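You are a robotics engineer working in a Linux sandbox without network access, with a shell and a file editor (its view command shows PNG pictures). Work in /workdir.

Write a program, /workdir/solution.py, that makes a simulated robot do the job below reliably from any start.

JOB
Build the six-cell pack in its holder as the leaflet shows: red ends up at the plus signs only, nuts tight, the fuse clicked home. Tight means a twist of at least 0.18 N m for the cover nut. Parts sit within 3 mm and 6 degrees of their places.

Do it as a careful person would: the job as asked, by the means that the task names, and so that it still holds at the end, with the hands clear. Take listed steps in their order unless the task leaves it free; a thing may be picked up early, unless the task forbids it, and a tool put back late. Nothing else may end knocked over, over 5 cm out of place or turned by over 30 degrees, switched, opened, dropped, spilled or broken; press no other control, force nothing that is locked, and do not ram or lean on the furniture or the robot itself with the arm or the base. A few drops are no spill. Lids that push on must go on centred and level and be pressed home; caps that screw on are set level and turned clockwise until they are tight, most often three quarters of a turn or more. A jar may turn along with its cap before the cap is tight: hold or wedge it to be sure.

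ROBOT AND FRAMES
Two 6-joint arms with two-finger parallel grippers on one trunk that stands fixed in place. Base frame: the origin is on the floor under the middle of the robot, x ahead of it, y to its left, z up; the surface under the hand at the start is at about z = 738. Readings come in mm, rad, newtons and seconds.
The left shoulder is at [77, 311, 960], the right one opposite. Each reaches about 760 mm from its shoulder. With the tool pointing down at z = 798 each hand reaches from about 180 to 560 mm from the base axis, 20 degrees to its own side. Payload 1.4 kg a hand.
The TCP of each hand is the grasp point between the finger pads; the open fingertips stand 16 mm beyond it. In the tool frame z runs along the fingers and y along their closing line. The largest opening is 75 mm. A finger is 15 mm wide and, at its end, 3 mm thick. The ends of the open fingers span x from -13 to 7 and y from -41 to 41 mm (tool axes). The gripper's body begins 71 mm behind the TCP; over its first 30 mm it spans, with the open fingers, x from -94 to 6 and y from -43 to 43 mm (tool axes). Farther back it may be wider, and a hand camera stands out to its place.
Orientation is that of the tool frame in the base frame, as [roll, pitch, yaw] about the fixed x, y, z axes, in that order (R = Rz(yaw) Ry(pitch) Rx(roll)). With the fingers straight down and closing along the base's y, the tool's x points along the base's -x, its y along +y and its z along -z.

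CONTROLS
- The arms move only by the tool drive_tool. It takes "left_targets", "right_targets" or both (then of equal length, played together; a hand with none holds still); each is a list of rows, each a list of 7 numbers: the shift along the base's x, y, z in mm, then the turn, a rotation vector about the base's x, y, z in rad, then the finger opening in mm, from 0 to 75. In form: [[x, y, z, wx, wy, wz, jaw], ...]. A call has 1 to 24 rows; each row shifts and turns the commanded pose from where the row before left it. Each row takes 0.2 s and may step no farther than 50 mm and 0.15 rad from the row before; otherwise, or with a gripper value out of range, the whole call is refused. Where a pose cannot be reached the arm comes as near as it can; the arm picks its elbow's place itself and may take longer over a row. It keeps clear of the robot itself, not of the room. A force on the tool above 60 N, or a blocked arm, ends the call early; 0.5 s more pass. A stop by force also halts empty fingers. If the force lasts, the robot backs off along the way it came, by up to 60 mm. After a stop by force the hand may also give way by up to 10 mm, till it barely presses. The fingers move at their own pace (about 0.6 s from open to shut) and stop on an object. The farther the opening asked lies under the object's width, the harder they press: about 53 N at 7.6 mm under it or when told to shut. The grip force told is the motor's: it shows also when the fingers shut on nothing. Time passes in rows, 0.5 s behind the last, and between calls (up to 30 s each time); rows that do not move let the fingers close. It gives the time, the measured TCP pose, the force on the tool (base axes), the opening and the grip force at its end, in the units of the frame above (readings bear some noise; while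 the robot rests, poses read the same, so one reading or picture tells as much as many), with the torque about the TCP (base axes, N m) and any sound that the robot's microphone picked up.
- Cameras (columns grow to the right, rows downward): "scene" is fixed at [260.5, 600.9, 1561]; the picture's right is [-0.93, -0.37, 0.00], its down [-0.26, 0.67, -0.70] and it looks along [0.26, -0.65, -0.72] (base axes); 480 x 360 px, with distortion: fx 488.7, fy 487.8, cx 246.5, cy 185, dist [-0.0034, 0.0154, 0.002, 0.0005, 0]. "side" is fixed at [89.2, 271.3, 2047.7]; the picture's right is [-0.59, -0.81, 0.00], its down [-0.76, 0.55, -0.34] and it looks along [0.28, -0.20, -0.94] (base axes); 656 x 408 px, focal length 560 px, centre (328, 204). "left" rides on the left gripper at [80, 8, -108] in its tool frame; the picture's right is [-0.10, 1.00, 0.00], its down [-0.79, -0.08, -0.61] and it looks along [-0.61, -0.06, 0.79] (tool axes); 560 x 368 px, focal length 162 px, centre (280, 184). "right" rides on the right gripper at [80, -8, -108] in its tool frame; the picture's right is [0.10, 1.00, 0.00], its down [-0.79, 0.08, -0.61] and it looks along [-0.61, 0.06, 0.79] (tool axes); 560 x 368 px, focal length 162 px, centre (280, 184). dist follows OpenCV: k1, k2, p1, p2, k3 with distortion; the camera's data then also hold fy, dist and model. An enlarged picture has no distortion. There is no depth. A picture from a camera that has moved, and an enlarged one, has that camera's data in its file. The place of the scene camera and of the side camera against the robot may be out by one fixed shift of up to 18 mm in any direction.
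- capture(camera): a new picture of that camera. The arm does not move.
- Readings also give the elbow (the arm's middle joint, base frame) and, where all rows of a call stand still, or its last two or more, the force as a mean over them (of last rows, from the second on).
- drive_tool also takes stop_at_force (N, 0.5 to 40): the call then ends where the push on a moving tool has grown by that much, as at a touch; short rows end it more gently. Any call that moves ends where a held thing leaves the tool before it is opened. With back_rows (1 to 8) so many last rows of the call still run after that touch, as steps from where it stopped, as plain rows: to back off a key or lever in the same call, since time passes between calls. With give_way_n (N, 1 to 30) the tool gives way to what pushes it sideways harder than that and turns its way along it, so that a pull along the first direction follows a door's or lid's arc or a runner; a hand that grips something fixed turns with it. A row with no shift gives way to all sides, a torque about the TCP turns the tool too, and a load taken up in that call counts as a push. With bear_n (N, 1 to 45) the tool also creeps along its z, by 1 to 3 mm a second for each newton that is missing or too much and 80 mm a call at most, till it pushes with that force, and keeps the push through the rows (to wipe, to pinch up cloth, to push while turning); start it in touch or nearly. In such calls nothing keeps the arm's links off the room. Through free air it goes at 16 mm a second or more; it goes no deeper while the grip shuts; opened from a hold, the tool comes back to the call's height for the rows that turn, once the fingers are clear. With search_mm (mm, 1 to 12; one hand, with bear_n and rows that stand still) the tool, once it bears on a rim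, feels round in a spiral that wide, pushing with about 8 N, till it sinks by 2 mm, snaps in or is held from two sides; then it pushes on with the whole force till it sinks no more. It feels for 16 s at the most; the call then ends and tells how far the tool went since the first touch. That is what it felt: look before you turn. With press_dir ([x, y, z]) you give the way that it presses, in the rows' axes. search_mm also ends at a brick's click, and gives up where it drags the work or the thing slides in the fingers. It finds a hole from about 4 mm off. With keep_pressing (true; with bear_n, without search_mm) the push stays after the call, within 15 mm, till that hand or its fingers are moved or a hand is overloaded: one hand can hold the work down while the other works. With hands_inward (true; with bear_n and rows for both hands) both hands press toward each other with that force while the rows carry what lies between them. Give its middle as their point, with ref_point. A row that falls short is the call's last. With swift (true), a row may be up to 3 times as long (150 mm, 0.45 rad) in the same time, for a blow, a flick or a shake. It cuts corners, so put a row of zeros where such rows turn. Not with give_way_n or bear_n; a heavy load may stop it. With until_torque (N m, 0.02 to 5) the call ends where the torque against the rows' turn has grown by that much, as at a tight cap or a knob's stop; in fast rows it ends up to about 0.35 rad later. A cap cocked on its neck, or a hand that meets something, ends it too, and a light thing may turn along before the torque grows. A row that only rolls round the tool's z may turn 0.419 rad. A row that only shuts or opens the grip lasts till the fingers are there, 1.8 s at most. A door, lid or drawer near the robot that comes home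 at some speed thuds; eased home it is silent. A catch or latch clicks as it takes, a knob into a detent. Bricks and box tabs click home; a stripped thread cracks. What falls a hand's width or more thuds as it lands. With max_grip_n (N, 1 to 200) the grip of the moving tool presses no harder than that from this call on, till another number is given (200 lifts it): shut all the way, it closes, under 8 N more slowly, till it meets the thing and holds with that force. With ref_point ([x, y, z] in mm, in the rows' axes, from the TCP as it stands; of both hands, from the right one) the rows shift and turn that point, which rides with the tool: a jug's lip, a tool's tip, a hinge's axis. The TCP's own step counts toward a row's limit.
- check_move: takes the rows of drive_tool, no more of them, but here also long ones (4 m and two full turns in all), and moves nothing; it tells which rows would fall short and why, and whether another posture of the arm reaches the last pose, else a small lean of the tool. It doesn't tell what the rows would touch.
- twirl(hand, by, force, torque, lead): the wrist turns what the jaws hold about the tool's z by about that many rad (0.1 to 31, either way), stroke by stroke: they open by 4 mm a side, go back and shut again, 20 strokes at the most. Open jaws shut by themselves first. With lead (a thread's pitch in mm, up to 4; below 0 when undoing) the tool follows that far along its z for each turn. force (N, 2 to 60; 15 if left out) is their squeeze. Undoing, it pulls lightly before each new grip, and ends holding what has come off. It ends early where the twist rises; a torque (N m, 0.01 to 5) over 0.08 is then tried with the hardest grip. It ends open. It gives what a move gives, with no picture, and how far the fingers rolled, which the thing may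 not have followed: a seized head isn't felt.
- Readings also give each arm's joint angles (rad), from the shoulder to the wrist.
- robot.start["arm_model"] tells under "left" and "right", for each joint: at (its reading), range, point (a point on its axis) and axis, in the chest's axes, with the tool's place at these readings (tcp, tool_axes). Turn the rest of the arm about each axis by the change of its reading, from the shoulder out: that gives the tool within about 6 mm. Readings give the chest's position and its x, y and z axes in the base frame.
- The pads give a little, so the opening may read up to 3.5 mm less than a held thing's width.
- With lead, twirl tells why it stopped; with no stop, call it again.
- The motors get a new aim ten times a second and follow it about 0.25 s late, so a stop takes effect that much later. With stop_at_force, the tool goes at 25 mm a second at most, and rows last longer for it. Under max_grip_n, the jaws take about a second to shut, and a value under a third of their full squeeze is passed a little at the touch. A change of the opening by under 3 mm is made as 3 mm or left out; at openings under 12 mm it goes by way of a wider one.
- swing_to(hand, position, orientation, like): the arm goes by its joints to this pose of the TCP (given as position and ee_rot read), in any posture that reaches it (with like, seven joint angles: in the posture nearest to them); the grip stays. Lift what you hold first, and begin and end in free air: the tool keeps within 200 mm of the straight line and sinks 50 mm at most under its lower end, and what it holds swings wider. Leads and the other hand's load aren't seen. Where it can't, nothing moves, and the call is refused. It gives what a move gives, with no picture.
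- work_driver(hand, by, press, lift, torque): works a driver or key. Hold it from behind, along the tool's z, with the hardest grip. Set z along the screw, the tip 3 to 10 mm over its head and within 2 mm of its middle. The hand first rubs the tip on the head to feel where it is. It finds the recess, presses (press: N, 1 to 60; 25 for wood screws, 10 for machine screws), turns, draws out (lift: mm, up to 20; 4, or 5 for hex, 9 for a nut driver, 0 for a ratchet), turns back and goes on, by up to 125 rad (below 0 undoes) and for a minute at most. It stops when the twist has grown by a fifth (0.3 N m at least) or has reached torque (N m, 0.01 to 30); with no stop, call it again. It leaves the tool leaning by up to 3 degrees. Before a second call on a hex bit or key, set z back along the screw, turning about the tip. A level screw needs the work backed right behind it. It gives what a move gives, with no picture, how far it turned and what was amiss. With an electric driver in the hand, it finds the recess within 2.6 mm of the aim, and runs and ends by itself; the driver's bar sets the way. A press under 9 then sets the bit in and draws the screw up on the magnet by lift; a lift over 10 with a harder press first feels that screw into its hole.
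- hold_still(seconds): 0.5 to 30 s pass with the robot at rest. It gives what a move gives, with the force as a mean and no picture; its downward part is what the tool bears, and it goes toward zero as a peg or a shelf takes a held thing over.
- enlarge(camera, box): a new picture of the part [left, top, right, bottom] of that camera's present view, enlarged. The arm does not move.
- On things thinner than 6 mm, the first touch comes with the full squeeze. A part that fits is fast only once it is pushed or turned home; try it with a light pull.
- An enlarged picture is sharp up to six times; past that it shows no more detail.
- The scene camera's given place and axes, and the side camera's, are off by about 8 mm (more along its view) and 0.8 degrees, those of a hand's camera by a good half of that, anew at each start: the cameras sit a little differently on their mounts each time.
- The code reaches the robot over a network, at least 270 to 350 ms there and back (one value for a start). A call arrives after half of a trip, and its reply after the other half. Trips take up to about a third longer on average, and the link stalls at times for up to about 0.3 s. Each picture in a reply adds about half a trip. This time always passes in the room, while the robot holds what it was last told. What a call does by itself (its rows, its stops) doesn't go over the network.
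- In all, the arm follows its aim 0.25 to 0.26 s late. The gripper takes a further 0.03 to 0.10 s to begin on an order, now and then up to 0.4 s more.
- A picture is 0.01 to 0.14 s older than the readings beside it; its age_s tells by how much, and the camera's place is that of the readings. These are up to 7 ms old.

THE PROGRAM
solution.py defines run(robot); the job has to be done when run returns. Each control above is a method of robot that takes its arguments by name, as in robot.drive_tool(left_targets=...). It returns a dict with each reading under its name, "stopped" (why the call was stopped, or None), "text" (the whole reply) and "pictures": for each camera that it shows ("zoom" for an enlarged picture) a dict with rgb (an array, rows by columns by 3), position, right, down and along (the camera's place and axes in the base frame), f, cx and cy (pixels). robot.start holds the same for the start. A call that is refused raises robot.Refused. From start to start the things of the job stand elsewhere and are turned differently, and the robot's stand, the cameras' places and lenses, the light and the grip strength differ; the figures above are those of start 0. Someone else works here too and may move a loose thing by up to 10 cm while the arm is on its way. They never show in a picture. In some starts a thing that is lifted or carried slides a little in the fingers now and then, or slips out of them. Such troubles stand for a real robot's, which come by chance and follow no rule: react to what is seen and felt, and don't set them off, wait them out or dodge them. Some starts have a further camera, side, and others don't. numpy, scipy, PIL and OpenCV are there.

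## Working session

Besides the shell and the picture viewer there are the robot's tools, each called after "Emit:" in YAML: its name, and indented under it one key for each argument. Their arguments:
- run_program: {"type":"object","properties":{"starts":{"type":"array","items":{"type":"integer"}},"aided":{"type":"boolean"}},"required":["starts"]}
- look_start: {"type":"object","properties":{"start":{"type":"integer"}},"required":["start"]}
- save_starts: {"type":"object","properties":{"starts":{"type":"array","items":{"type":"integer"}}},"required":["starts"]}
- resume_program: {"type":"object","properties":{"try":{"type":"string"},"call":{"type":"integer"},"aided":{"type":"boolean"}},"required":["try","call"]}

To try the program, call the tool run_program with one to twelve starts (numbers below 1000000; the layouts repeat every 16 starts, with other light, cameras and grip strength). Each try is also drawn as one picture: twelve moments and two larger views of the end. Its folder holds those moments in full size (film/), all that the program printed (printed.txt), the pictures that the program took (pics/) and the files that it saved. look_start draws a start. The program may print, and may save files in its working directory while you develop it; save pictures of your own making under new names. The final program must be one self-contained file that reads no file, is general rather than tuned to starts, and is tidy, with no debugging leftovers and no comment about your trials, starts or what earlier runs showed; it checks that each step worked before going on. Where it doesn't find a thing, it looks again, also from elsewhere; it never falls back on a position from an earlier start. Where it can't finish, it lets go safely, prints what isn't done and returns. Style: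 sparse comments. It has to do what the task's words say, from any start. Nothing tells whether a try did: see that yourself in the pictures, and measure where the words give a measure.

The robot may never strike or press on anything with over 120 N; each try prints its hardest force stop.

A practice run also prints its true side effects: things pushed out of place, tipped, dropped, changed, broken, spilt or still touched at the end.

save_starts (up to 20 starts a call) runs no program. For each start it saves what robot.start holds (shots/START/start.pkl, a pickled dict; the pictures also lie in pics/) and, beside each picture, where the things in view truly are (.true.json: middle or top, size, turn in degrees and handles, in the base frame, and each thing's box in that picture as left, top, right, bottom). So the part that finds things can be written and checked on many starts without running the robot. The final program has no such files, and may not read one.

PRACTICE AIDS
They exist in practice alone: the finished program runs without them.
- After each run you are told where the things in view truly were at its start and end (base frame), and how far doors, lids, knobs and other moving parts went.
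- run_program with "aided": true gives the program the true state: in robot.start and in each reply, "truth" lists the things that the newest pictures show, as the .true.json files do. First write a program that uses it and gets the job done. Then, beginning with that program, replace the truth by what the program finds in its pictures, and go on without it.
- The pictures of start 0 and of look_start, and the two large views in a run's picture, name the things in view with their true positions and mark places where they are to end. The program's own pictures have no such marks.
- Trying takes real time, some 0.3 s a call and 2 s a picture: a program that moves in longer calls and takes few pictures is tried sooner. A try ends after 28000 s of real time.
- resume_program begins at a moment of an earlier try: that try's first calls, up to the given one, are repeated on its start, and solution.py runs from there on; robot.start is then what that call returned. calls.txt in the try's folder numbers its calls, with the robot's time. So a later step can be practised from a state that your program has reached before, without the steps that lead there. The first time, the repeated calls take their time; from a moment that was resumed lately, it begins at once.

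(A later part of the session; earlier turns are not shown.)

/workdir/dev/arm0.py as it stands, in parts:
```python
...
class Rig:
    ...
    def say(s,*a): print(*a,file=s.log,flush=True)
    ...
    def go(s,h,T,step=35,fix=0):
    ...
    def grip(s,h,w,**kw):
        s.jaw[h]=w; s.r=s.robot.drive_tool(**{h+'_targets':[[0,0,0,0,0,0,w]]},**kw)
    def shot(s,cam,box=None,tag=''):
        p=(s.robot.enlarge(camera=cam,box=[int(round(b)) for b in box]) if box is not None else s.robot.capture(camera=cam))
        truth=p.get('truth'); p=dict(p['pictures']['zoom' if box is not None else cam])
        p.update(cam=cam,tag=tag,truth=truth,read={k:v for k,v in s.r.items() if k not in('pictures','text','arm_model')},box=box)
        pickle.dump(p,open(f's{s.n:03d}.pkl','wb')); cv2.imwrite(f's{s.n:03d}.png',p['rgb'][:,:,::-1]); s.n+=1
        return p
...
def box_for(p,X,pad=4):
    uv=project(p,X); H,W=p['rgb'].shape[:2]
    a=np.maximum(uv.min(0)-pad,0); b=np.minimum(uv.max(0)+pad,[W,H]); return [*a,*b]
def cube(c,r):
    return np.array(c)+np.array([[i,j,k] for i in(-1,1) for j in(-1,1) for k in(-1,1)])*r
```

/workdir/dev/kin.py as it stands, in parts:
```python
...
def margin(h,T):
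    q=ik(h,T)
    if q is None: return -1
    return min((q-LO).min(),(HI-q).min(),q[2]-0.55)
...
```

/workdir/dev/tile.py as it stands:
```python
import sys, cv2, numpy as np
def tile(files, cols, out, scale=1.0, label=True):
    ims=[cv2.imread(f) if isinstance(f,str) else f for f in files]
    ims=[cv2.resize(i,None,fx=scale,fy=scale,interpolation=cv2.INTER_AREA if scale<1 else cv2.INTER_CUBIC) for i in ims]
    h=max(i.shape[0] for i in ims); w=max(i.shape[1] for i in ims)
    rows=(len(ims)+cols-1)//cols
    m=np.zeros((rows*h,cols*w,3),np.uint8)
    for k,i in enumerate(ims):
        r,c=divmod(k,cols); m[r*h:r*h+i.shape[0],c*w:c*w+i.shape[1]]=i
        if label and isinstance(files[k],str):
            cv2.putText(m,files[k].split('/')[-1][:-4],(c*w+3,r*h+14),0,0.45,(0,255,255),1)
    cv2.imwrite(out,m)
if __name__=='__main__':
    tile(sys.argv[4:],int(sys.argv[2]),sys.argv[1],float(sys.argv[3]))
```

```bash
cd /workdir; mkdir -p src; cat > src/a_geom.py <<'E'
"""Builds the six-cell pack: cells, contact board, cover, nuts, fuse."""
import itertools

import cv2
import numpy as np
from scipy.spatial import ConvexHull
from scipy.spatial.transform import Rotation

# ---------------------------------------------------------------- geometry

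EX, EY, EZ = np.eye(3)
norm = np.linalg.norm
rad = np.radians


def unit(v):
    return v / np.maximum(norm(v, axis=-1, keepdims=True), 1e-9)


def rot(v):
    return Rotation.from_rotvec(v).as_matrix()


def rotvec(R):
    return Rotation.from_matrix(R[:3, :3]).as_rotvec()


def pose(p=(0, 0, 0), R=np.eye(3)):
    T = np.eye(4)
    T[:3, :3], T[:3, 3] = R, p
    return T


def flat(p, yaw=0.0):
    return pose(p, rot(EZ * yaw))


def inv(T):
    return pose(-T[:3, :3].T @ T[:3, 3], T[:3, :3].T)


def apply(T, X):
    return np.asarray(X, float) @ T[:3, :3].T + T[:3, 3]


def twist(v):
    return pose(v[:3], rot(v[3:]))


def untwist(T):
    return np.r_[T[:3, 3], rotvec(T)]


def shifted(T, d):
    return pose(T[:3, 3] + d, T[:3, :3])


def turned(T, v, about):
    return pose(about + rot(v) @ (T[:3, 3] - about), rot(v) @ T[:3, :3])


def between(a, b):
    """The shortest rotation vector that takes direction a to direction b."""
    c = np.cross(a, b)
    return unit(c) * np.arctan2(norm(c), a @ b)


def wrap(a, period=2 * np.pi):
    return (a + period / 2) % period - period / 2


def heading(v):
    return np.arctan2(v[1], v[0])


def tool(p, yaw, tilt):
    """Fingers closing level, leaning by tilt toward the heading yaw."""
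    return pose(p, rot(EZ * yaw) @ rot(-EY * tilt) @ np.diag([-1.0, 1.0, -1.0]))


# -------------------------------------------------------------- kinematics

SIDE = {"left": 1.0, "right": -1.0}
Q_LOW = np.array([-2.58, -1.535, 0.55, -1.535, 0.035, -2.059])
Q_HIGH = np.array([3.01, 2.059, 3.054, 1.535, 3.106, 2.059])
FLANGE = pose((-44, 0, -166.3), np.diag([-1.0, 1.0, -1.0]))


def links(hand, q):
    s, a = SIDE[hand], q - np.pi / 2
    steps = [((60, 300 * s, 960), -s * q[0] * EZ), ((20, 0, 0), q[1] * EY), ((0, 0, 264), a[2] * EY),
             ((245, 0, 60), a[3] * EY), ((0, 0, -74), s * a[4] * EX), ((0, 0, 0), s * q[5] * EZ)]
    turns = rot([v for _, v in steps])
    frames = [pose(p, R) for (p, _), R in zip(steps, turns)] + [FLANGE]
    return list(itertools.accumulate(frames, np.matmul))


def forward(hand, q):
    return links(hand, q)[-1]


def joints(hand, T):
    s, fore = SIDE[hand], np.hypot(245, 60)
    wrist = T[:3, 3] - 166.3 * T[:3, 2] - 44 * T[:3, 0] - (60, 300 * s, 960)
    azimuth = heading(wrist)
    wrist, x, z = np.array([wrist, T[:3, 0], T[:3, 2]]) @ rot(EZ * azimuth)
    pitch, lean = np.arctan2(-z[0], -z[2]), np.arcsin(np.clip(z[1], -1, 1))
    out, up = wrist[0] + 74 * np.sin(pitch) - 20, wrist[2] + 74 * np.cos(pitch)
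    span = np.hypot(out, up)
    if not 60 < span < 264 + fore:
        return None
    shoulder = np.arctan2(out, up) - np.arccos((264**2 + span**2 - fore**2) / (2 * 264 * span))
    elbow = np.pi - np.arccos((264**2 + fore**2 - span**2) / (2 * 264 * fore)) + np.arctan2(60, 245)
    x = x @ rot(EY * pitch) @ rot(EX * lean)
    return np.array([-s * azimuth, shoulder, elbow, pitch - shoulder - elbow + np.pi,
                     np.pi / 2 + s * lean, s * heading(-x)])


def leeway(hand, T):
    """How far (rad) the tightest joint is from its end at this pose."""
    q = joints(hand, T)
    return -1.0 if q is None else min((q - Q_LOW).min(), (Q_HIGH - q).min())
E
cat > src/b_vision.py <<'E'


# ------------------------------------------------- shapes and model fitting

PAINT = {
    "table": (125, 125, 128), "wood": (205, 160, 122), "block": (170, 138, 88), "white": (228, 228, 228),
    "case": (74, 74, 77), "hole": (22, 22, 22), "red": (200, 52, 50), "yellow": (235, 205, 85),
    "teal": (45, 125, 140), "green": (45, 125, 75), "orange": (245, 140, 50), "brass": (150, 120, 40),
    "lid": (68, 70, 75), "glass": (125, 140, 148), "finger": (38, 38, 38), "metal": (np.nan,) * 3,
}


def tone(rgb):
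    return np.log(np.asarray(rgb, np.float32) + 14.0)


class Solid:
    """A convex piece: its bounding planes, and points along the edges that are worth looking for."""

    def __init__(self, corners, paint, lines=(), step=1.5):
        self.corners = np.array(corners, float)
        planes = ConvexHull(self.corners).equations
        planes = planes[np.unique(planes.round(5), axis=0, return_index=True)[1]]
        self.normals, self.offsets = planes[:, :3], -planes[:, 3]
        self.middle = self.corners.mean(0)
        self.radius = norm(self.corners - self.middle, axis=1).max()
        self.paint = np.array(PAINT[paint], float)
        self.points, self.tangents, self.barrel = np.zeros((0, 3)), np.zeros((0, 3)), None
        for a, b in lines:
            a, b = np.array(a, float), np.array(b, float)
            n = max(2, int(round(norm(b - a) / step)))
            self.add(a + np.outer((np.arange(n) + 0.5) / n, b - a), np.tile(unit(b - a), (n, 1)))

    def add(self, points, tangents):
        self.points, self.tangents = np.vstack([self.points, points]), np.vstack([self.tangents, tangents])

    def edges(self, eye):
        if self.barrel is None:
            return self.points, self.tangents
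        x, y, r, heights = self.barrel
        to_eye = eye[:2] - (x, y)
        spread = np.arccos(min(1.0, r / max(norm(to_eye), 1e-6)))
        sides = [np.c_[np.tile((x + r * np.cos(a), y + r * np.sin(a)), (len(heights), 1)), heights]
                 for a in (heading(to_eye) - spread, heading(to_eye) + spread)]
        return np.vstack([self.points, *sides]), np.vstack([self.tangents, np.tile(EZ, (2 * len(heights), 1))])


def box(middle, size, paint, step=1.5, quiet=False):
    signs = np.array(list(itertools.product((-1, 1), repeat=3)))
    corners = np.array(middle) + signs * np.array(size) / 2
    thin = int(np.argmin(size))
    lines = [(corners[i], corners[j]) for i, j in itertools.combinations(range(8), 2)
             if (signs[i] != signs[j]).sum() == 1
             and (size[thin] > 0.3 or signs[i, thin] == signs[j, thin] == np.sign(middle[thin]))]
    return Solid(corners, paint, () if quiet else lines, step)


def drum(x, y, r, z0, z1, paint, step=1.5, rims=(0, 1), sides=True):
    a = np.arange(24) * np.pi / 12
    solid = Solid([(x + r * np.cos(t), y + r * np.sin(t), z) for t in a for z in (z0, z1)], paint)
    a = np.linspace(0, 2 * np.pi, max(12, int(round(2 * np.pi * r / step))), endpoint=False)
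    for z in np.array((z0, z1))[list(rims)]:
        solid.add(np.c_[x + r * np.cos(a), y + r * np.sin(a), 0 * a + z], np.c_[-np.sin(a), np.cos(a), 0 * a])
    if sides:
        n = max(2, int(round((z1 - z0) / step)))
        solid.barrel = (x, y, r, z0 + (z1 - z0) * (np.arange(n) + 0.5) / n)
    return solid


def spot(x, y, r, z, paint, step=1.2):
    return drum(x, y, r, z - 0.05, z + 0.05, paint, step, rims=(1,), sides=False)


def corners_of(shape):
    return np.vstack([s.corners for s in shape])


def cast(shape, T, eye, rays, grow=0.0):
    """Distance to the first hit along each unit ray, and the colour expected there."""
    eye, rays = apply(inv(T), eye), rays @ T[:3, :3]
    depth, colour = np.full(len(rays), np.inf), np.tile(np.array(PAINT["table"], float), (len(rays), 1))
    for s in shape:
        to_middle = s.middle - eye
        near = np.flatnonzero(to_middle @ to_middle - (rays @ to_middle) ** 2 < (s.radius + 2 * abs(grow)) ** 2)
        if not len(near):
            continue
        slope = rays[near] @ s.normals.T
        t = (s.offsets + grow - s.normals @ eye) / np.where(abs(slope) < 1e-9, 1e-9, slope)
        enter = np.where(slope < 0, t, -np.inf)
        first = enter.max(1)
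        hit = (first < np.where(slope >= 0, t, np.inf).min(1)) & (first > 0) & (first < depth[near])
        upward = s.normals[enter[hit].argmax(1)] @ T[2, :3]
        depth[near[hit]] = first[hit]
        colour[near[hit]] = np.outer(0.58 + 0.42 * np.clip(upward, -0.3, 1), s.paint)
    return depth, colour


class View:
    """One picture, with the pose of its camera in the work frame."""

    def __init__(self, picture, T):
        self.rgb, self.T = picture["rgb"], T
        self.f = np.array([picture["f"], picture.get("fy", picture["f"])])
        self.centre = np.array([picture["cx"], picture["cy"]]) - 0.5
        self.size = np.array(self.rgb.shape[1::-1])
        self.smooth = cv2.GaussianBlur(self.rgb.astype(np.float32), (0, 0), 0.7)

    def project(self, X):
        c = apply(inv(self.T), X)
        return self.centre + self.f * c[..., :2] / np.maximum(c[..., 2:], 1.0)

    def rays(self, uv):
        xy = (np.asarray(uv, float) - self.centre) / self.f
        return unit(np.concatenate([xy, np.ones_like(xy[..., :1])], -1)) @ self.T[:3, :3].T

    def on_level(self, uv, z):
        d = self.rays(uv)
        return self.T[:3, 3] + d * (z - self.T[2, 3]) / np.minimum(d[..., 2:], -1e-3)

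    def inside(self, uv, border=3):
        return ((uv >= border) & (uv < self.size - 1 - border)).all(-1)

    def sample(self, image, uv):
        uv = uv.astype(np.float32)
        return cv2.remap(image, uv[..., 0], uv[..., 1], cv2.INTER_LINEAR, borderMode=cv2.BORDER_REPLICATE)


def shape_edges(shape, eye):
    return map(np.vstack, zip(*(s.edges(eye) for s in shape)))


class Outline:
    """The edges of a shape that a view should show, each with the change of colour across it."""

    def __init__(self, view, shape, T, others=(), border=3):
        eye = view.T[:3, 3]
        points, tangents = shape_edges(shape, apply(inv(T), eye))
        X = apply(T, points)
        uv, reach = view.project(X), norm(X - eye, axis=1)
        along = view.project(X + 0.1 * tangents @ T[:3, :3].T) - uv
        keep = np.flatnonzero(view.inside(uv, border) & (norm(along, axis=1) > 0.025 * view.f[0] / reach))
        for body, at, grow in [(shape, T, -0.12), *others]:
            keep = keep[cast(body, at, eye, unit(X[keep] - eye), grow)[0] > reach[keep] - 0.3]
        normal = unit(along[keep]) @ [[0, 1], [-1, 0]]
        rays = view.rays(np.vstack([uv[keep] + 1.3 * normal, uv[keep] - 1.3 * normal]))
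        depth, colour = cast(shape, T, eye, rays)
        for body, at, _ in others:
            d, c = cast(body, at, eye, rays)
            behind = (d < depth) & (d > np.tile(reach[keep], 2))
            depth[behind], colour[behind] = d[behind], c[behind]
        change = np.subtract(*np.split(tone(colour), 2))
        clear = ~(norm(change, axis=1) < 0.25)
        self.index, self.normal, self.change = keep[clear], normal[clear], np.nan_to_num(unit(change[clear]))
        self.points, self.uv = points[self.index], uv[self.index]
        self.unsigned = ~self.change.any(1)

    def match(self, change):
        """How well each measured change of colour (edges by anything by 3) suits its edge, 0 to 1."""
        size = norm(change, axis=-1)
        agree = np.einsum("n...c,nc->n...", change, self.change) / (size + 1e-6)
        agree[self.unsigned] = 0.75
        return size / (size + 0.12) * np.clip(0.25 + 0.85 * agree, 0, 1)

    def candidates(self, view, span):
        """Offsets along the normals at which the picture has an edge, and their worth."""
        steps = np.arange(-span - 2, span + 2.1, 0.5)
        line = self.uv[:, None] + steps[:, None] * self.normal[:, None]
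        side = (self.normal @ [[0, 1], [-1, 0]])[:, None]
        profile = sum(view.sample(view.smooth, line + k * side) for k in (-1.2, 0, 1.2)) / 3
        slope = norm(profile[:, 2:] - profile[:, :-2], axis=-1)
        before, here, after = slope[:, 1:-3], slope[:, 2:-2], slope[:, 3:-1]
        shades = tone(profile)
        worth = self.match(shades[:, 6:] - shades[:, :-6]) * ((here >= before) & (here > after))
        bend = np.minimum(before - 2 * here + after, -1e-6)
        return steps[3:-3] + 0.25 * np.clip((before - after) / bend, -1, 1), np.where(worth > 0.25, worth, 0)


def pixel_slopes(view, T, points):
    """How each point's pixel moves when the body is shifted and turned in its own axes."""
    M = inv(view.T) @ T
    c = apply(M, points)
    J = np.zeros((len(c), 2, 3))
    J[:, 0, 0], J[:, 1, 1] = view.f[0] / c[:, 2], view.f[1] / c[:, 2]
    J[:, :, 2] = -view.f * c[:, :2] / c[:, 2:] ** 2
    J = J @ M[:3, :3]
    return np.concatenate([J, np.cross(points[:, None], J)], axis=2)


def spread(shift, turn, T=np.eye(4), frame=np.eye(4)):
    """Covariance of a body's pose (own axes) that is unsure by shift (mm) and turn (deg) about a frame."""
    M = inv(T) @ frame
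    A = np.kron(np.eye(2), M[:3, :3])
    A[:3, 3:] = np.cross(M[:3, 3], M[:3, :3].T).T
    return A @ np.diag(np.r_[np.ones(3) * shift, np.ones(3) * rad(turn)] ** 2) @ A.T


class Fit:
    def __init__(self, T, score=0.0, count=0, info=np.zeros((6, 6))):
        self.T, self.score, self.count, self.info = T, score, count, info


def refine(views, shape, T, cov, others=(), spans=(8, 4, 2.5), prior=None):
    """Pulls a pose onto the edges in the views. score is the share of expected edges that are found."""
    prior, stiffness = T if prior is None else prior, np.linalg.inv(cov)
    for span in spans:
        seen = []
        for view in views:
            outline = Outline(view, shape, T, others)
            if len(outline.uv):
                J = np.einsum("nk,nkj->nj", outline.normal, pixel_slopes(view, T, outline.points))
                seen.append((J, *outline.candidates(view, span)))
        if not seen:
            return Fit(T)
        J, offsets, worth = map(np.vstack, zip(*seen))
        rows, step, drift = np.arange(len(J)), np.zeros(6), untwist(inv(prior) @ T)
        for width in np.geomspace(0.6 * span, max(0.6, 0.15 * span), 8):
            miss = offsets - (J @ step)[:, None]
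            weight = worth / (1 + (miss / width) ** 2) ** 2
            best = weight.argmax(1)
            miss, weight = miss[rows, best], weight[rows, best] / max(1.0, width**2)
            info = J.T @ (J * weight[:, None])
            step += np.linalg.solve(info + stiffness, J.T @ (weight * miss) - stiffness @ (drift + step))
        T = T @ twist(step)
    found = (abs(miss) < 1.0) & (worth[rows, best] > 0.3)
    return Fit(T, found.mean(), int(found.sum()), info)


def slide(view, shape, guesses, reach, others=(), keep=3):
    """Slides each guess across the picture by up to reach (px); gives the best poses with their scores."""
    cell = max(1.5, reach / 22)
    shades = cv2.GaussianBlur(tone(view.rgb), (0, 0), 0.75 * cell)
    slopes = np.dstack([cv2.Sobel(shades, cv2.CV_32F, *d) * 0.3 * cell for d in ((1, 0), (0, 1))])
    slopes = np.pad(slopes, ((1, 1), (1, 1), (0, 0)))
    grid = np.arange(-reach, reach + 0.1, cell)
    shifts = np.array([s for s in itertools.product(grid, grid) if norm(s) <= reach + cell])
    results = []
    for T in guesses:
        outline = Outline(view, shape, T, others)
        if len(outline.uv) < 12:
            continue
        some = np.unique(np.linspace(0, len(outline.uv) - 1, 220).astype(int))
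        outline.change, outline.unsigned = outline.change[some], outline.unsigned[some]
        at = np.clip(np.rint(outline.uv[some, None] + shifts).astype(int) + 1, 0, view.size + 1)
        g, n = slopes[at[..., 1], at[..., 0]], outline.normal[some, None].astype(np.float32)
        across = g[..., :3] * n[..., :1] + g[..., 3:] * n[..., 1:]
        askew = norm(g[..., 3:] * n[..., :1] - g[..., :3] * n[..., 1:], axis=-1)
        size = norm(across, axis=-1)
        score = (outline.match(across) * size**2 / (size**2 + 3 * askew**2 + 1e-9)).mean(0)
        middle = outline.uv.mean(0)
        for _ in range(keep):
            k = score.argmax()
            turn = between(view.rays(middle), view.rays(middle + shifts[k]))
            results.append((float(score[k]), turned(T, turn, view.T[:3, 3])))
            score[norm(shifts - shifts[k], axis=1) < 3 * cell] = -1
    return sorted(results, key=lambda r: -r[0])[:keep]


def locate(view, shape, guesses, cov, reach, others=(), keep=3):
    """The best fit among the guesses, which may be off by reach (px) in the picture."""
    first = max(6.0, reach / 6)
    fits = [refine([view], shape, T, cov, others, (first, 5, 2.5))
            for _, T in slide(view, shape, guesses, reach, others, keep)]
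    return max(fits, key=lambda f: f.score * np.sqrt(f.count), default=Fit(guesses[0]))
E
cat > dev/lib.py <<'E'
import glob, pickle, json, sys, os, time
for _f in sorted(glob.glob('/workdir/src/[a-y]_*.py')):
    exec(compile(open(_f).read(), _f, 'exec'))
np.set_printoptions(precision=2, suppress=True, linewidth=200)
from tile import tile
def load(f): return pickle.load(open(f,'rb'))
def campose(p):
    U,_,V=np.linalg.svd(np.c_[p['right'],p['down'],p['along']]); return pose(p['position'],U@V)
def overlay(view, items, k=2, others=(), img=None):
    im=cv2.resize(view.rgb[:,:,::-1],None,fx=k,fy=k,interpolation=cv2.INTER_CUBIC) if img is None else img
    for shape,T in items:
        o=Outline(view,shape,T,others)
        if not len(o.uv): continue
        off,w=o.candidates(view,2.5); good=((abs(off)<1)&(w>0.3)).any(1)
        for uv,g in zip(o.uv,good):
            cv2.circle(im,tuple(int(round(16*((c+0.5)*k-0.5))) for c in uv),16,(0,255,0) if g else (255,0,255),-1,cv2.LINE_AA,4)
    return im
def bundle(make, dims, items, fixed=(), rounds=3, cov=None, wprior=0.05):
    """items: list of [view, T, others]; adjusts dims jointly with the poses"""
    names=[n for n in dims if n not in fixed]
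    for it in range(rounds):
        shape=make(**dims); H=np.eye(len(names))*wprior; g=np.zeros(len(names)); shapes={}
        for n in names:
            for e in (0.002,-0.002):
                s=make(**{**dims,n:dims[n]+e})
                if len(next(shape_edges(s,np.array([100.,50,100]))))==len(next(shape_edges(shape,np.array([100.,50,100])))): shapes[n]=(s,e); break
        sc=[]
        for item in items:
            view,T,others=item[:3]; c=item[3] if len(item)>3 else spread(20,10)
            f=refine([view],shape,T,c,others,(4,2.5)); item[1]=T=f.T; sc.append(f.score)
            o=Outline(view,shape,T,others); sp=5 if it<rounds-2 else 3
            off,w=o.candidates(view,sp); wd=2.5 if it<rounds-2 else 1.0
            w=w/(1+(off/wd)**2)**2; b=w.argmax(1); r=np.arange(len(b)); off=off[r,b]; w=w[r,b]
            J=np.einsum('nk,nkj->nj',o.normal,pixel_slopes(view,T,o.points)); eye=apply(inv(T),view.T[:3,3])
            D=np.array([((view.project(apply(T,next(shape_edges(shapes[n][0],eye))[o.index]))-o.uv)*o.normal).sum(1)/shapes[n][1] for n in names]).T
            A=J.T@(J*w[:,None])+np.linalg.inv(c); B=J.T@(D*w[:,None]); Ai=np.linalg.inv(A)
            H+=D.T@(D*w[:,None])-B.T@Ai@B; g+=D.T@(w*off)-B.T@Ai@(J.T@(w*off))
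        d=np.linalg.solve(H,g)
        for n,x in zip(names,d): dims[n]+=x
        print('round',it,'score',np.mean(sc).round(3),'step',abs(d).max().round(3))
    print({n:(round(float(dims[n]),2),round(float(s),2)) for n,s in zip(names,np.sqrt(np.diag(np.linalg.inv(H))))})
    return dims
E
cat > dev/fitcase.py <<'E'
from lib import *
def make(pw=159,pd=108.5,pt=9,sx=71,sy=46,sr=3.5,sh=1.5,nw=117,nd=67,nt=3,nh=8,cw=110,cd=60,ch=30,hx=24.5,hy=12.3,hr=11,px=46,pr=2.5,ph=95,th=10,gx=24.5,gz=20,gw=16,gh=14,al=11,at=3,ml=11,mt=2.5,yw=9,yd=16,yh=9,yz=22,ox=0,oy=0):
    S=[box((0,0,-pt/2),(pw,pd,pt),'wood',2.5),box((ox,oy,ch/2),(cw,cd,ch),'case',2),box((ox+cw/2+yw/2,oy,yz),(yw,yd,yh),'yellow')]
    for s in (-1,1):
        S+=[drum(s*sx,t*sy,sr,0,sh,'metal',rims=(1,),sides=False) for t in(-1,1)]
        S+=[box((0,s*(nd-nt)/2,nh/2),(nw,nt,nh),'white',2.5),box((s*(nw-nt)/2,0,nh/2),(nt,nd-2*nt,nh),'white',2.5)]
        S+=[drum(ox+s*px,oy,pr,ch,ph,'metal',2,rims=(1,))]
        S+=[spot(ox+i*hx,oy+s*hy,hr,ch,'hole',2) for i in(-1,0,1)]
    y=oy-cd/2
    for i in(-1,0,1):
        x=ox+i*gx
        S+=[box((x,y,gz),(gw,0.1,gh),'red' if i else 'white')]
        if i: S+=[box((x,y,gz),(al,0.2,at),'white'),box((x,y,gz),(at,0.2,al),'white')]
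        else: S+=[box((x,y,gz),(ml,0.2,mt),'hole')]
    return S
import inspect
dims={k:float(v.default) for k,v in inspect.signature(make).parameters.items()}
R='runs/004_start0/'
Tc=flat([530.6,-75.5,747],rad(-97)); shape=make(); items=[]; ims=[]; ids=[]
for k in [0,2]+list(range(5,64,2)):
    p=load(R+f's{k:03d}.pkl'); v=View(p,campose(p)); t=time.time()
    c=spread(8,3,Tc,v.T)
    f=locate(v,shape,[Tc],c,60)
    d=untwist(inv(v.T)@Tc@inv(f.T)@v.T)
    print(k,round(f.score,2),f.count,d[:3],np.degrees(d[3:]),round(time.time()-t,2))
    if f.score>0.3: items.append([v,f.T,()]); ids.append(k)
dims=bundle(make,dims,items,fixed=('px','th'),rounds=6)
pickle.dump((dims,ids,[i[1] for i in items]),open('out/case.pkl','wb'))
shape=make(**dims)
tile([overlay(v,[(shape,T)],1.7) for v,T,_ in [items[i] for i in (1,2,5,9)]],2,'out/a.png')
E
python3 dev/fitcase.py
```

```text
0 0.6 776 [-10.84   9.68  -1.66] [0.17 0.91 0.38] 0.2
2 0.65 909 [ -8.58 -11.78  17.49] [-0.61  0.23  0.42] 0.19
5 0.6 741 [-4.19 -5.2   1.8 ] [ 0.14 -0.52  1.37] 0.17
7 0.64 771 [-4.65 -5.21  1.08] [ 0.2  -0.27  1.26] 0.18
9 0.63 736 [-6.11 -5.52  1.14] [ 0.28 -0.37  1.11] 0.17
11 0.62 764 [-3.37 -6.28 -1.07] [-0.2  -0.22  0.95] 0.17
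13 0.55 661 [-1.99 -8.23 -0.53] [-0.99 -0.44  1.12] 0.17
15 0.76 481 [-0.9  -3.57 -0.67] [-0.58 -0.74  1.27] 0.14
17 0.63 787 [-5.19 -6.21 -1.04] [-0.19 -0.42  1.08] 0.18
19 0.64 747 [-6.51 -5.5   1.02] [ 0.23 -0.38  1.12] 0.17
21 0.64 715 [-5.38 -4.32  3.28] [ 0.58 -0.8   0.88] 0.17
23 0.6 718 [2.13 2.24 2.51] [ 0.99 -2.04  0.43] 0.17
25 0.65 790 [-5.29 -4.47  1.66] [ 0.3  -0.58  1.34] 0.18
27 0.62 764 [-4.49 -5.41  2.08] [ 0.16 -0.71  1.4 ] 0.17
29 0.59 713 [-4.95 -2.57  2.82] [ 0.43 -0.58  1.58] 0.17
31 0.62 795 [-1.01 -5.61  0.28] [-0.58 -0.44  1.38] 0.18
33 0.63 673 [-1.09 -5.54  2.02] [-1.22 -0.88  1.15] 0.17
35 0.65 780 [ 1.16 -5.36  8.09] [-0.23  0.59  2.84] 0.17
37 0.63 750 [ 0.46 -6.01  7.2 ] [-0.1   0.28  2.9 ] 0.17
39 0.65 754 [ 2.1  -6.93  7.35] [0.09 0.07 3.02] 0.17
41 0.65 752 [ 0.47 -6.77  3.95] [ 0.97 -0.41  2.57] 0.17
43 0.6 660 [-1.01 -5.54  2.89] [ 1.58 -0.47  1.86] 0.17
45 0.62 567 [-0.86 -4.98  3.47] [ 1.79 -0.97  0.47] 0.15
47 0.63 740 [ 2.49 -6.84  4.1 ] [ 1.04 -0.18  2.46] 0.17
49 0.65 756 [ 1.97 -6.75  7.31] [0.08 0.03 3.05] 0.16
51 0.6 752 [ 0.73 -7.58 10.09] [-1.32 -0.16  2.82] 0.16
53 0.67 803 [ -2.58 -18.71   2.84] [ 1.39 -0.62  3.5 ] 0.16
55 0.64 757 [ 1.16 -5.63  7.93] [-0.07  0.48  2.9 ] 0.15
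57 0.62 748 [ 1.52 -5.23  9.04] [-0.24  0.74  2.76] 0.15
59 0.65 770 [ 2.28 -2.79 10.75] [-0.35  1.18  2.65] 0.15
61 0.69 838 [ 1.9  -3.44  3.63] [ 1.34 -0.03  2.27] 0.16
63 0.6 749 [-0.33 -0.38  4.12] [ 1.5  -0.95  0.73] 0.16
round 0 score 0.629 step 2.593
round 1 score 0.861 step 1.109
round 2 score 0.884 step 0.744
round 3 score 0.906 step 0.265
round 4 score 0.911 step 0.086
round 5 score 0.91 step 0.047
{'pw': (159.2, 0.05), 'pd': (109.69, 0.05), 'pt': (8.32, 0.02), 'sx': (70.95, 0.03), 'sy': (46.29, 0.03), 'sr': (3.5, 0.02), 'sh': (1.57, 0.04), 'nw': (120.96, 0.04), 'nd': (71.21, 0.05), 'nt': (3.99, 0.02), 'nh': (9.23, 0.02), 'cw': (109.26, 0.04), 'cd': (59.73, 0.03), 'ch': (30.34, 0.02), 'hx': (24.49, 0.01), 'hy': (12.27, 0.01), 'hr': (11.77, 0.01), 'pr': (2.33, 0.01), 'ph': (95.21, 0.08), 'gx': (24.52, 0.01), 'gz': (20.07, 0.03), 'gw': (16.15, 0.03), 'gh': (14.17, 0.03), 'al': (10.46, 0.05), 'at': (2.74, 0.03), 'ml': (10.4, 0.09), 'mt': (2.51, 0.06), 'yw': (9.06, 0.03), 'yd': (15.59, 0.07), 'yh': (8.25, 0.08), 'yz': (22.01, 0.05), 'ox': (-0.0, 0.01), 'oy': (-0.26, 0.03)}
```

View /workdir/out/a.png

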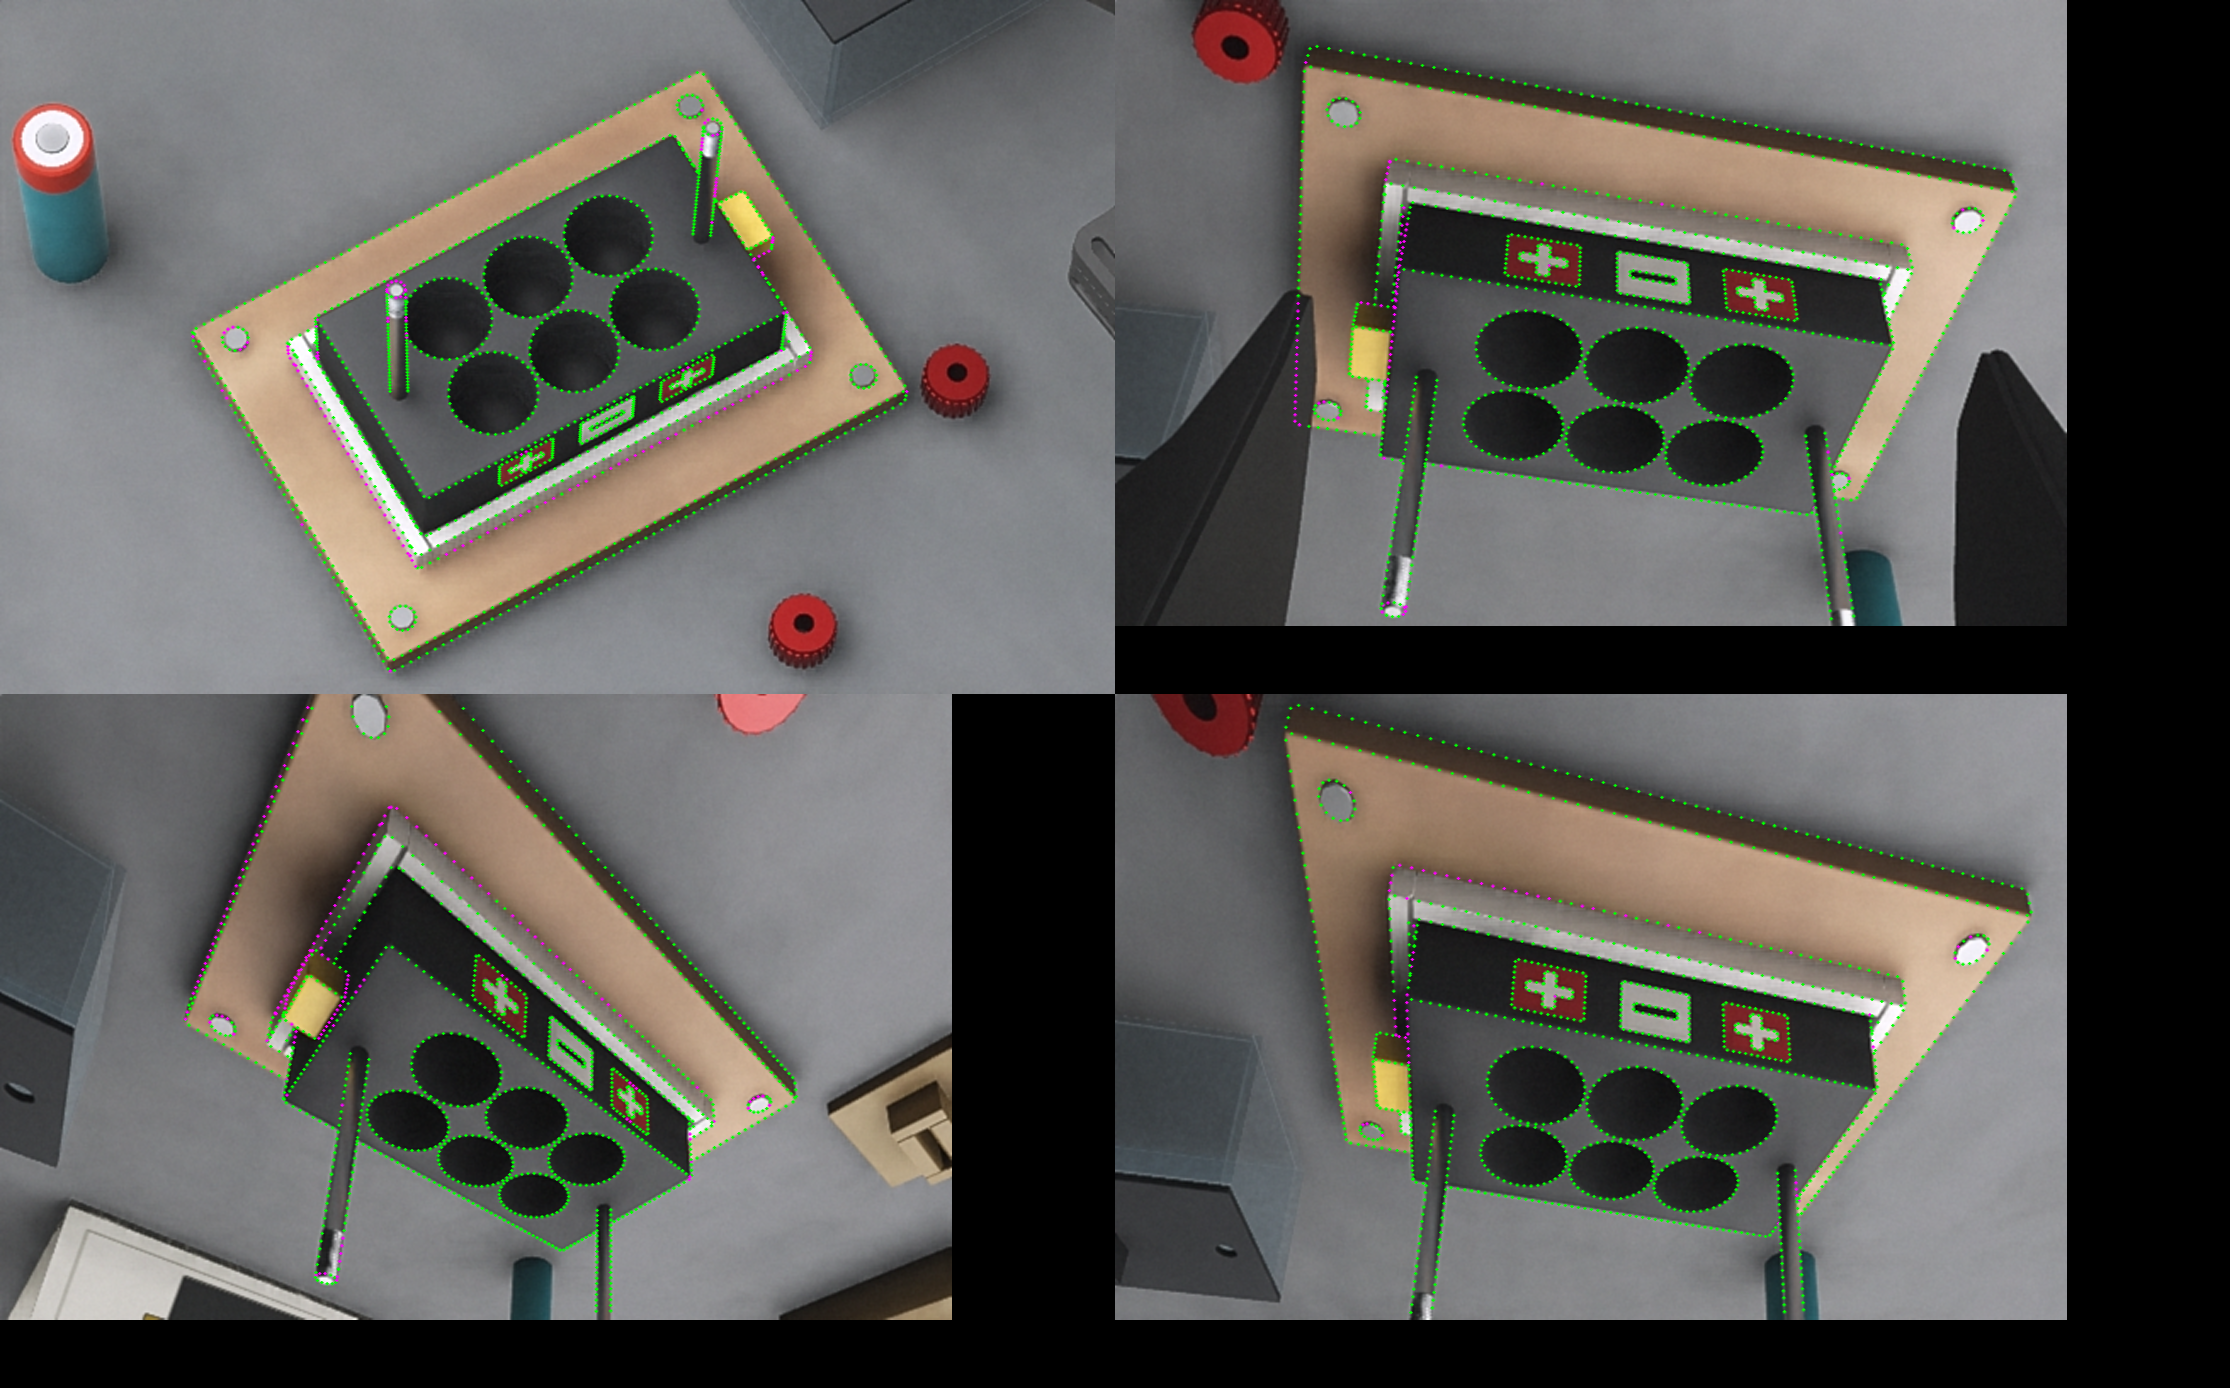

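```bash
cd /workdir
cat > dev/armerr.py <<'E'
from lib import *
from scipy.optimize import least_squares
for s in (0,1,2):
    d=load(f'shots/{s}/start.pkl')
    for h in SIDE:
        T=pose(d[h+'_position'],Rotation.from_euler('xyz',d[h+'_ee_rot']).as_matrix()); M=inv(T)@campose(d['pictures'][h]); print(h,M[:3,3],np.round(rotvec(M),4).tolist())
dims,ids,Ts=load('out/case.pkl'); R='runs/004_start0/'
D={'left':[],'right':[]}; Ms={'left':[],'right':[]}
for k,T in zip(ids,Ts):
    p=load(R+f's{k:03d}.pkl'); h=p['cam']
    if h not in SIDE: continue
    d=p['read']; Tt=pose(d[h+'_position'],Rotation.from_euler('xyz',d[h+'_ee_rot']).as_matrix()); Ms[h].append(untwist(inv(Tt)@campose(p)))
    D[h].append((campose(p),inv(T)@campose(p),k))
M={h:twist(np.mean(Ms[h],0)) for h in SIDE}
for h in SIDE: print(h,np.round(untwist(M[h]),4).tolist(), np.std(Ms[h],0))
def grav(h,q):
    L=links(h,q); m=[0,0,1.4,1.0,0.45,0.35,0.75]; 
    com=[None,None,apply(L[1],(0,0,132)),apply(L[2],(122,0,55)),apply(L[3],(20,0,-50)),apply(L[4],(0,0,-10)),apply(L[5],(0,0,-80))]
    s=SIDE[h]; ax=[-s*EZ,EY,EY,EY,s*EX,s*EZ]; tau=np.zeros(6)
    for j in range(6):
        for k in range(max(j+1,2),7): tau[j]+=np.cross(com[k]-L[j][:3,3],-9.81*m[k]*EZ)@(L[j][:3,:3]@ax[j])/1000
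    return tau
Q={h:[joints(h,c@inv(M[h])) for c,_,_ in D[h]] for h in SIDE}
H0=flat([530.55,-75.5,747],rad(-97))
for mode in (0,1,2):
  def model(v,h,i):
    o=v[6+24*(h=='left'):][:24]; q=Q[h][i]; dq=o[:6].copy()
    if mode>0: dq+=o[12:18]*grav(h,q)
    if mode>1 and i>0: dq+=o[18:24]*np.sign(q-Q[h][i-1])
    return forward(h,q+dq)@M[h]@twist(o[6:12])
  def res(v,pr=True):
    H=H0@twist(v[:6]); r=[]
    for h in SIDE:
        for i,(c,m,k) in enumerate(D[h]):
            e=untwist(inv(model(v,h,i)@inv(M[h]))@H@m@inv(M[h])); r.append(np.r_[e[:3],np.degrees(e[3:])])
    if not pr: return np.array(r)
    return np.r_[(np.array(r)/[.5,.5,.5,.15,.15,.15]).ravel(),v/np.r_[.5,.5,.5,.001,.001,.005,np.tile(np.r_[[.03]*6,4,4,4,.008,.008,.008,[.01]*6,[.005]*6],2)]]
  s=least_squares(res,np.zeros(54),x_scale='jac'); r=res(s.x,False)
  print('mode',mode,'rms',np.sqrt((r**2).mean(0)),'H',s.x[:3],np.degrees(s.x[3:6]))
  for h in SIDE:
    o=s.x[6+24*(h=='left'):][:24]; print(' ',h,'off',np.degrees(o[:6]),'cam',o[6:9],np.degrees(o[9:12]),'comp',np.degrees(o[12:18]),'bl',np.degrees(o[18:]))
  if mode==1: print(np.c_[r,np.vstack([[grav(h,q)[1:5] for q in Q[h]] for h in SIDE])])
E
python3 dev/armerr.py
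```

```text
left [  78.49    7.48 -106.81] [-0.4974, -0.5478, 1.6017]
right [  80.21   -6.64 -108.96] [-0.5335, -0.4848, 1.416]
left [  78.71    7.71 -106.72] [-0.4943, -0.5456, 1.5997]
right [  80.     -6.52 -108.99] [-0.5328, -0.4824, 1.4125]
left [  79.02    7.65 -106.59] [-0.497, -0.5476, 1.5993]
right [  80.29   -6.43 -109.16] [-0.5331, -0.4851, 1.4144]
left [78.9964, 7.7302, -106.478, -0.497, -0.5479, 1.6016] [0.45 0.26 0.56 0.   0.   0.  ]
right [80.2009, -6.5984, -108.9239, -0.5329, -0.4844, 1.4149] [0.37 0.29 0.32 0.   0.   0.  ]
mode 0 rms [0.84 0.81 1.03 0.13 0.17 0.13] H [-1.97 -3.2   0.  ] [-0.32 -0.16  0.6 ]
  left off [-0.19  0.26  0.45  1.01  0.97 -1.02] cam [-4.65 -0.37  5.23] [-0.06  0.13  0.36] comp [0. 0. 0. 0. 0. 0.] bl [0. 0. 0. 0. 0. 0.]
  right off [-0.19 -0.11  0.62  0.04 -1.    0.4 ] cam [-4.53 -1.43  1.33] [-0.01 -0.1   0.12] comp [ 0.  0.  0. -0.  0.  0.] bl [ 0.  0. -0. -0. -0. -0.]
mode 1 rms [0.72 0.77 0.96 0.14 0.15 0.13] H [-1.43 -3.42 -0.08] [-0.29 -0.2   0.56]
  left off [-0.13  0.56 -1.    0.93  0.91 -1.01] cam [-4.53 -0.6   5.45] [-0.06  0.19  0.41] comp [-0.   -0.03  0.28 -0.06 -0.01  0.  ] bl [0. 0. 0. 0. 0. 0.]
  right off [-0.21 -1.11 -0.13  0.05 -0.94  0.42] cam [-4.39 -2.26  2.26] [-0.   -0.1   0.12] comp [-0.    0.07  0.17  0.08  0.25 -0.  ] bl [-0.  0.  0. -0. -0. -0.]
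[[ 0.64 -0.67 -0.22 -0.12 -0.09 -0.08 12.4   5.33  0.3  -0.08]
 [ 1.26 -1.19 -0.65  0.08 -0.03  0.07 12.9   5.55  0.49 -0.14]
 [ 0.38  0.47  0.54  0.01  0.04  0.   13.33  5.88  0.78 -0.23]
 [ 0.11 -1.28 -0.31  0.24 -0.03  0.24 12.83  6.12  1.   -0.06]
 [-0.3  -0.2  -0.52  0.1   0.03  0.2  12.89  6.11  0.97  0.11]
 [-0.58  0.64 -0.19  0.24  0.33  0.01 13.    5.94  0.81  0.32]
 [ 0.14  1.21  0.05  0.15  0.03  0.03 12.85  6.11  0.99 -0.06]
 [ 0.15  0.24  0.42  0.02  0.01  0.05 13.27  5.89  0.8  -0.23]
 [ 0.56 -0.62  0.75 -0.13 -0.15 -0.07 12.85  5.4   0.31 -0.39]
 [ 1.72 -0.62  3.21 -0.2   0.51  0.12  8.35  5.37  0.25 -0.28]
 [ 0.22  0.04 -0.1  -0.02 -0.05 -0.07 12.88  5.59  0.52 -0.15]
 [ 0.02  0.02  0.27 -0.17 -0.07 -0.21 12.37  5.32  0.27 -0.07]
 [-1.78  0.85  0.08 -0.23 -0.23 -0.32 12.25  5.23  0.1  -0.  ]
 [-0.61  0.12 -0.71  0.03 -0.28  0.16  7.72  5.19  0.63 -0.01]
 [-1.96  0.91 -2.55 -0.04 -0.02 -0.12 10.69  5.5   0.39  0.18]
 [ 0.04  0.19  0.39  0.04  0.04  0.01 10.29  5.45  0.34 -0.05]
 [ 0.57  1.42 -0.04 -0.1   0.01 -0.12 11.07  5.67  0.59 -0.1 ]
 [ 0.01  0.07  0.66 -0.12  0.08 -0.03 10.45  5.82  0.9  -0.15]
 [ 0.54  1.35 -0.22 -0.1  -0.1  -0.23 10.18  5.89  1.02  0.02]
 [-0.25  0.9  -0.43  0.03 -0.12 -0.2  10.5   5.81  0.85  0.19]
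 [-0.6   0.65 -1.02 -0.08  0.16  0.04 11.09  5.52  0.5   0.4 ]
 [ 0.28 -0.95 -0.21 -0.01 -0.08 -0.01 10.2   5.86  1.01  0.03]
 [-0.21 -0.26  0.59 -0.15  0.06 -0.01 10.38  5.86  0.92 -0.16]
 [-0.19  0.45  0.87  0.04  0.04  0.07 10.92  5.63  0.61 -0.33]
 [ 0.72 -0.09  0.36 -0.08 -0.21  0.02 10.57  5.22  0.18  0.1 ]
 [-0.16 -0.16  0.21 -0.   -0.01  0.11 11.07  5.65  0.57 -0.1 ]
 [ 0.04 -0.67  0.71  0.14  0.01  0.12 10.39  5.45  0.34 -0.06]
 [-0.49 -1.37  0.76  0.28  0.06  0.2   9.15  4.87  0.09 -0.  ]
 [ 0.15 -0.89 -0.6  -0.12  0.11 -0.07  5.32  5.03  0.58  0.08]
 [-0.45 -0.71 -1.98  0.22 -0.08  0.1   9.85  5.26  0.19  0.22]]
mode 2 rms [0.59 0.57 0.87 0.12 0.14 0.11] H [-1.54 -2.99  0.07] [-0.29 -0.2   0.61]
  left off [-0.2   0.89 -1.08  1.14  0.92 -1.  ] cam [-4.77 -0.62  4.89] [-0.14  0.17  0.4 ] comp [ 0.   -0.04  0.22 -0.05  0.14 -0.  ] bl [-0.1   0.01  0.09  0.03 -0.07  0.04]
  right off [-0.25 -1.04  0.02  0.14 -0.98  0.34] cam [-4.25 -2.01  1.55] [-0.08 -0.09  0.12] comp [ 0.    0.08  0.1   0.04  0.23 -0.  ] bl [-0.12 -0.05  0.02  0.   -0.12 -0.01]
```

```bash
cd /workdir
cat > solution.py <<'E'
import sys; sys.path.insert(0,'/workdir/dev')
from arm0 import *
def run(robot):
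    g=Rig(robot); tr={}
    for t in robot.start['truth']: tr.setdefault(t['name'],[]).append(np.array(t['centre']))
    park={'left':tool((250,400,950),10,0),'right':tool((250,-400,950),-10,0)}
    for o in SIDE: g.go(o,park[o])
    for h in SIDE:
        g.go(h,tool((330,330*SIDE[h],860),0,0))
        for w in (75,50,21,0):
            g.grip(h,w); g.shot(h,[210,130,350,222],'fing'); g.shot(h,[130,120,430,317],'fing')
        g.grip(h,75); g.go(h,park[h])
    sc=robot.start['pictures']['scene']
    h='right'; g.grip(h,40)
    for yaw,tilt in ((0,0),(-60,0),(-20,0),(20,0),(70,0),(20,45),(70,45)):
        g.go(h,tool((400,-150,870),yaw,tilt)); T=g.T(h)
        g.shot('scene',box_for(sc,cube(T[:3,3]-30*T[:3,2]-20*T[:3,0],38),0),'finger')
    g.grip(h,75); g.go(h,tool((400,-150,900),0,10))
    def looks(h,name,c,r,views,tag):
        for up,yaw,tilt in views:
            T=tool(c+[0,0,up],yaw,tilt); T[:3,3]-=0.5*up*rot([0,0,np.radians(yaw)])[:,0]
            if margin(h,T)<0.05: g.say('skip',name,yaw,tilt); continue
            g.go(h,T); p=g.shot(h,None,'full'); g.shot(h,box_for(p,cube(c,r),5),tag)
        T=g.T(h); T[2,3]=900; T[0,3]-=30
        if margin(h,T)>0.02: g.go(h,T)
    looks(h,'board',tr['contact board'][0],[55,30,4],[(70,0,0),(70,60,10),(70,100,30),(70,-40,20)],'board')
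    looks(h,'nut',tr['cover nut'][0],[9,9,6],[(50,0,0),(50,40,25),(50,-30,30)],'nut')
    looks(h,'fuse',tr['plug-in fuse'][0],[18,18,5],[(55,0,0),(55,60,25),(55,-30,25),(55,90,10)],'fuse')
    g.go(h,tool((400,-220,900),0,10))
    looks(h,'cover',tr['pack cover'][0],[32,58,35],[(100,0,15),(100,40,35),(100,-40,35),(100,80,40),(90,0,45)],'cover')
    g.go(h,park[h]); h='left'; g.go(h,tool((380,150,900),-20,10))
    looks(h,'cell',tr['round cell'][0],[10,10,35],[(80,0,10),(80,-50,30),(80,30,20)],'cell')
    looks(h,'cell',tr['round cell'][3],[10,10,35],[(80,-60,10),(80,-70,30),(80,50,25)],'cell')
    looks(h,'block',tr['cell block'][0],[112,26,13],[(150,-80,10),(130,-70,30),(130,50,25)],'block')
    looks(h,'fblock',tr['fuse block'][0],[28,28,9],[(110,-10,10),(110,-60,20),(110,20,25)],'fblock')
    g.go(h,park[h])
E
```

```text
(no output)
```

Emit:
run_program:
  starts: [0]
  aided: true

```text
start 0: the program ran to its end; ended at 197 s after 145 calls; force stops 0; side effects: none; picture: runs/005_start0/film.png
truly, at the start (base frame, mm): round cell middle [355.0, 91.0, 773.0], turned 73.0 degrees; round cell middle [462.0, 180.0, 779.0], turned 180.0 degrees; round cell middle [426.0, 180.0, 779.0], turned 180.0 degrees; round cell middle [534.0, 179.0, 779.0], turned 180.0 degrees; round cell middle [637.0, 9.0, 773.0], turned -22.0 degrees; round cell middle [570.0, 179.0, 779.0], turned 180.0 degrees; contact board middle [298.0, -80.0, 742.0], turned 0.0 degrees; pack cover middle [569.0, -236.0, 772.0], turned 86.0 degrees; cover nut middle [429.0, -84.0, 744.0], turned 43.0 degrees; cover nut middle [461.0, -161.0, 744.0], turned 156.0 degrees; plug-in fuse middle [398.0, -25.0, 743.0], turned -121.0 degrees; cell case middle [530.0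, -80.0, 795.0], turned -97.0 degrees; fuse block middle [466.0, 58.0, 747.0], turned -97.0 degrees; cell block middle [480.0, 179.0, 751.0], turned 0.0 degrees
truly, at the end (base frame, mm): round cell middle [355.0, 91.0, 773.0], turned 73.0 degrees; round cell middle [462.0, 180.0, 779.0], turned 180.0 degrees; round cell middle [426.0, 180.0, 779.0], turned 180.0 degrees; round cell middle [534.0, 179.0, 779.0], turned 180.0 degrees; round cell middle [637.0, 9.0, 773.0], turned -22.0 degrees; round cell middle [570.0, 179.0, 779.0], turned 180.0 degrees; contact board middle [298.0, -80.0, 742.0], turned 0.0 degrees; pack cover middle [569.0, -236.0, 772.0], turned 86.0 degrees; cover nut middle [429.0, -84.0, 744.0], turned 43.0 degrees; cover nut middle [461.0, -161.0, 744.0], turned 156.0 degrees; plug-in fuse middle [398.0, -25.0, 743.0], turned -121.0 degrees; cell block middle [480.0, 179.0, 751.0], turned 0.0 degrees
```

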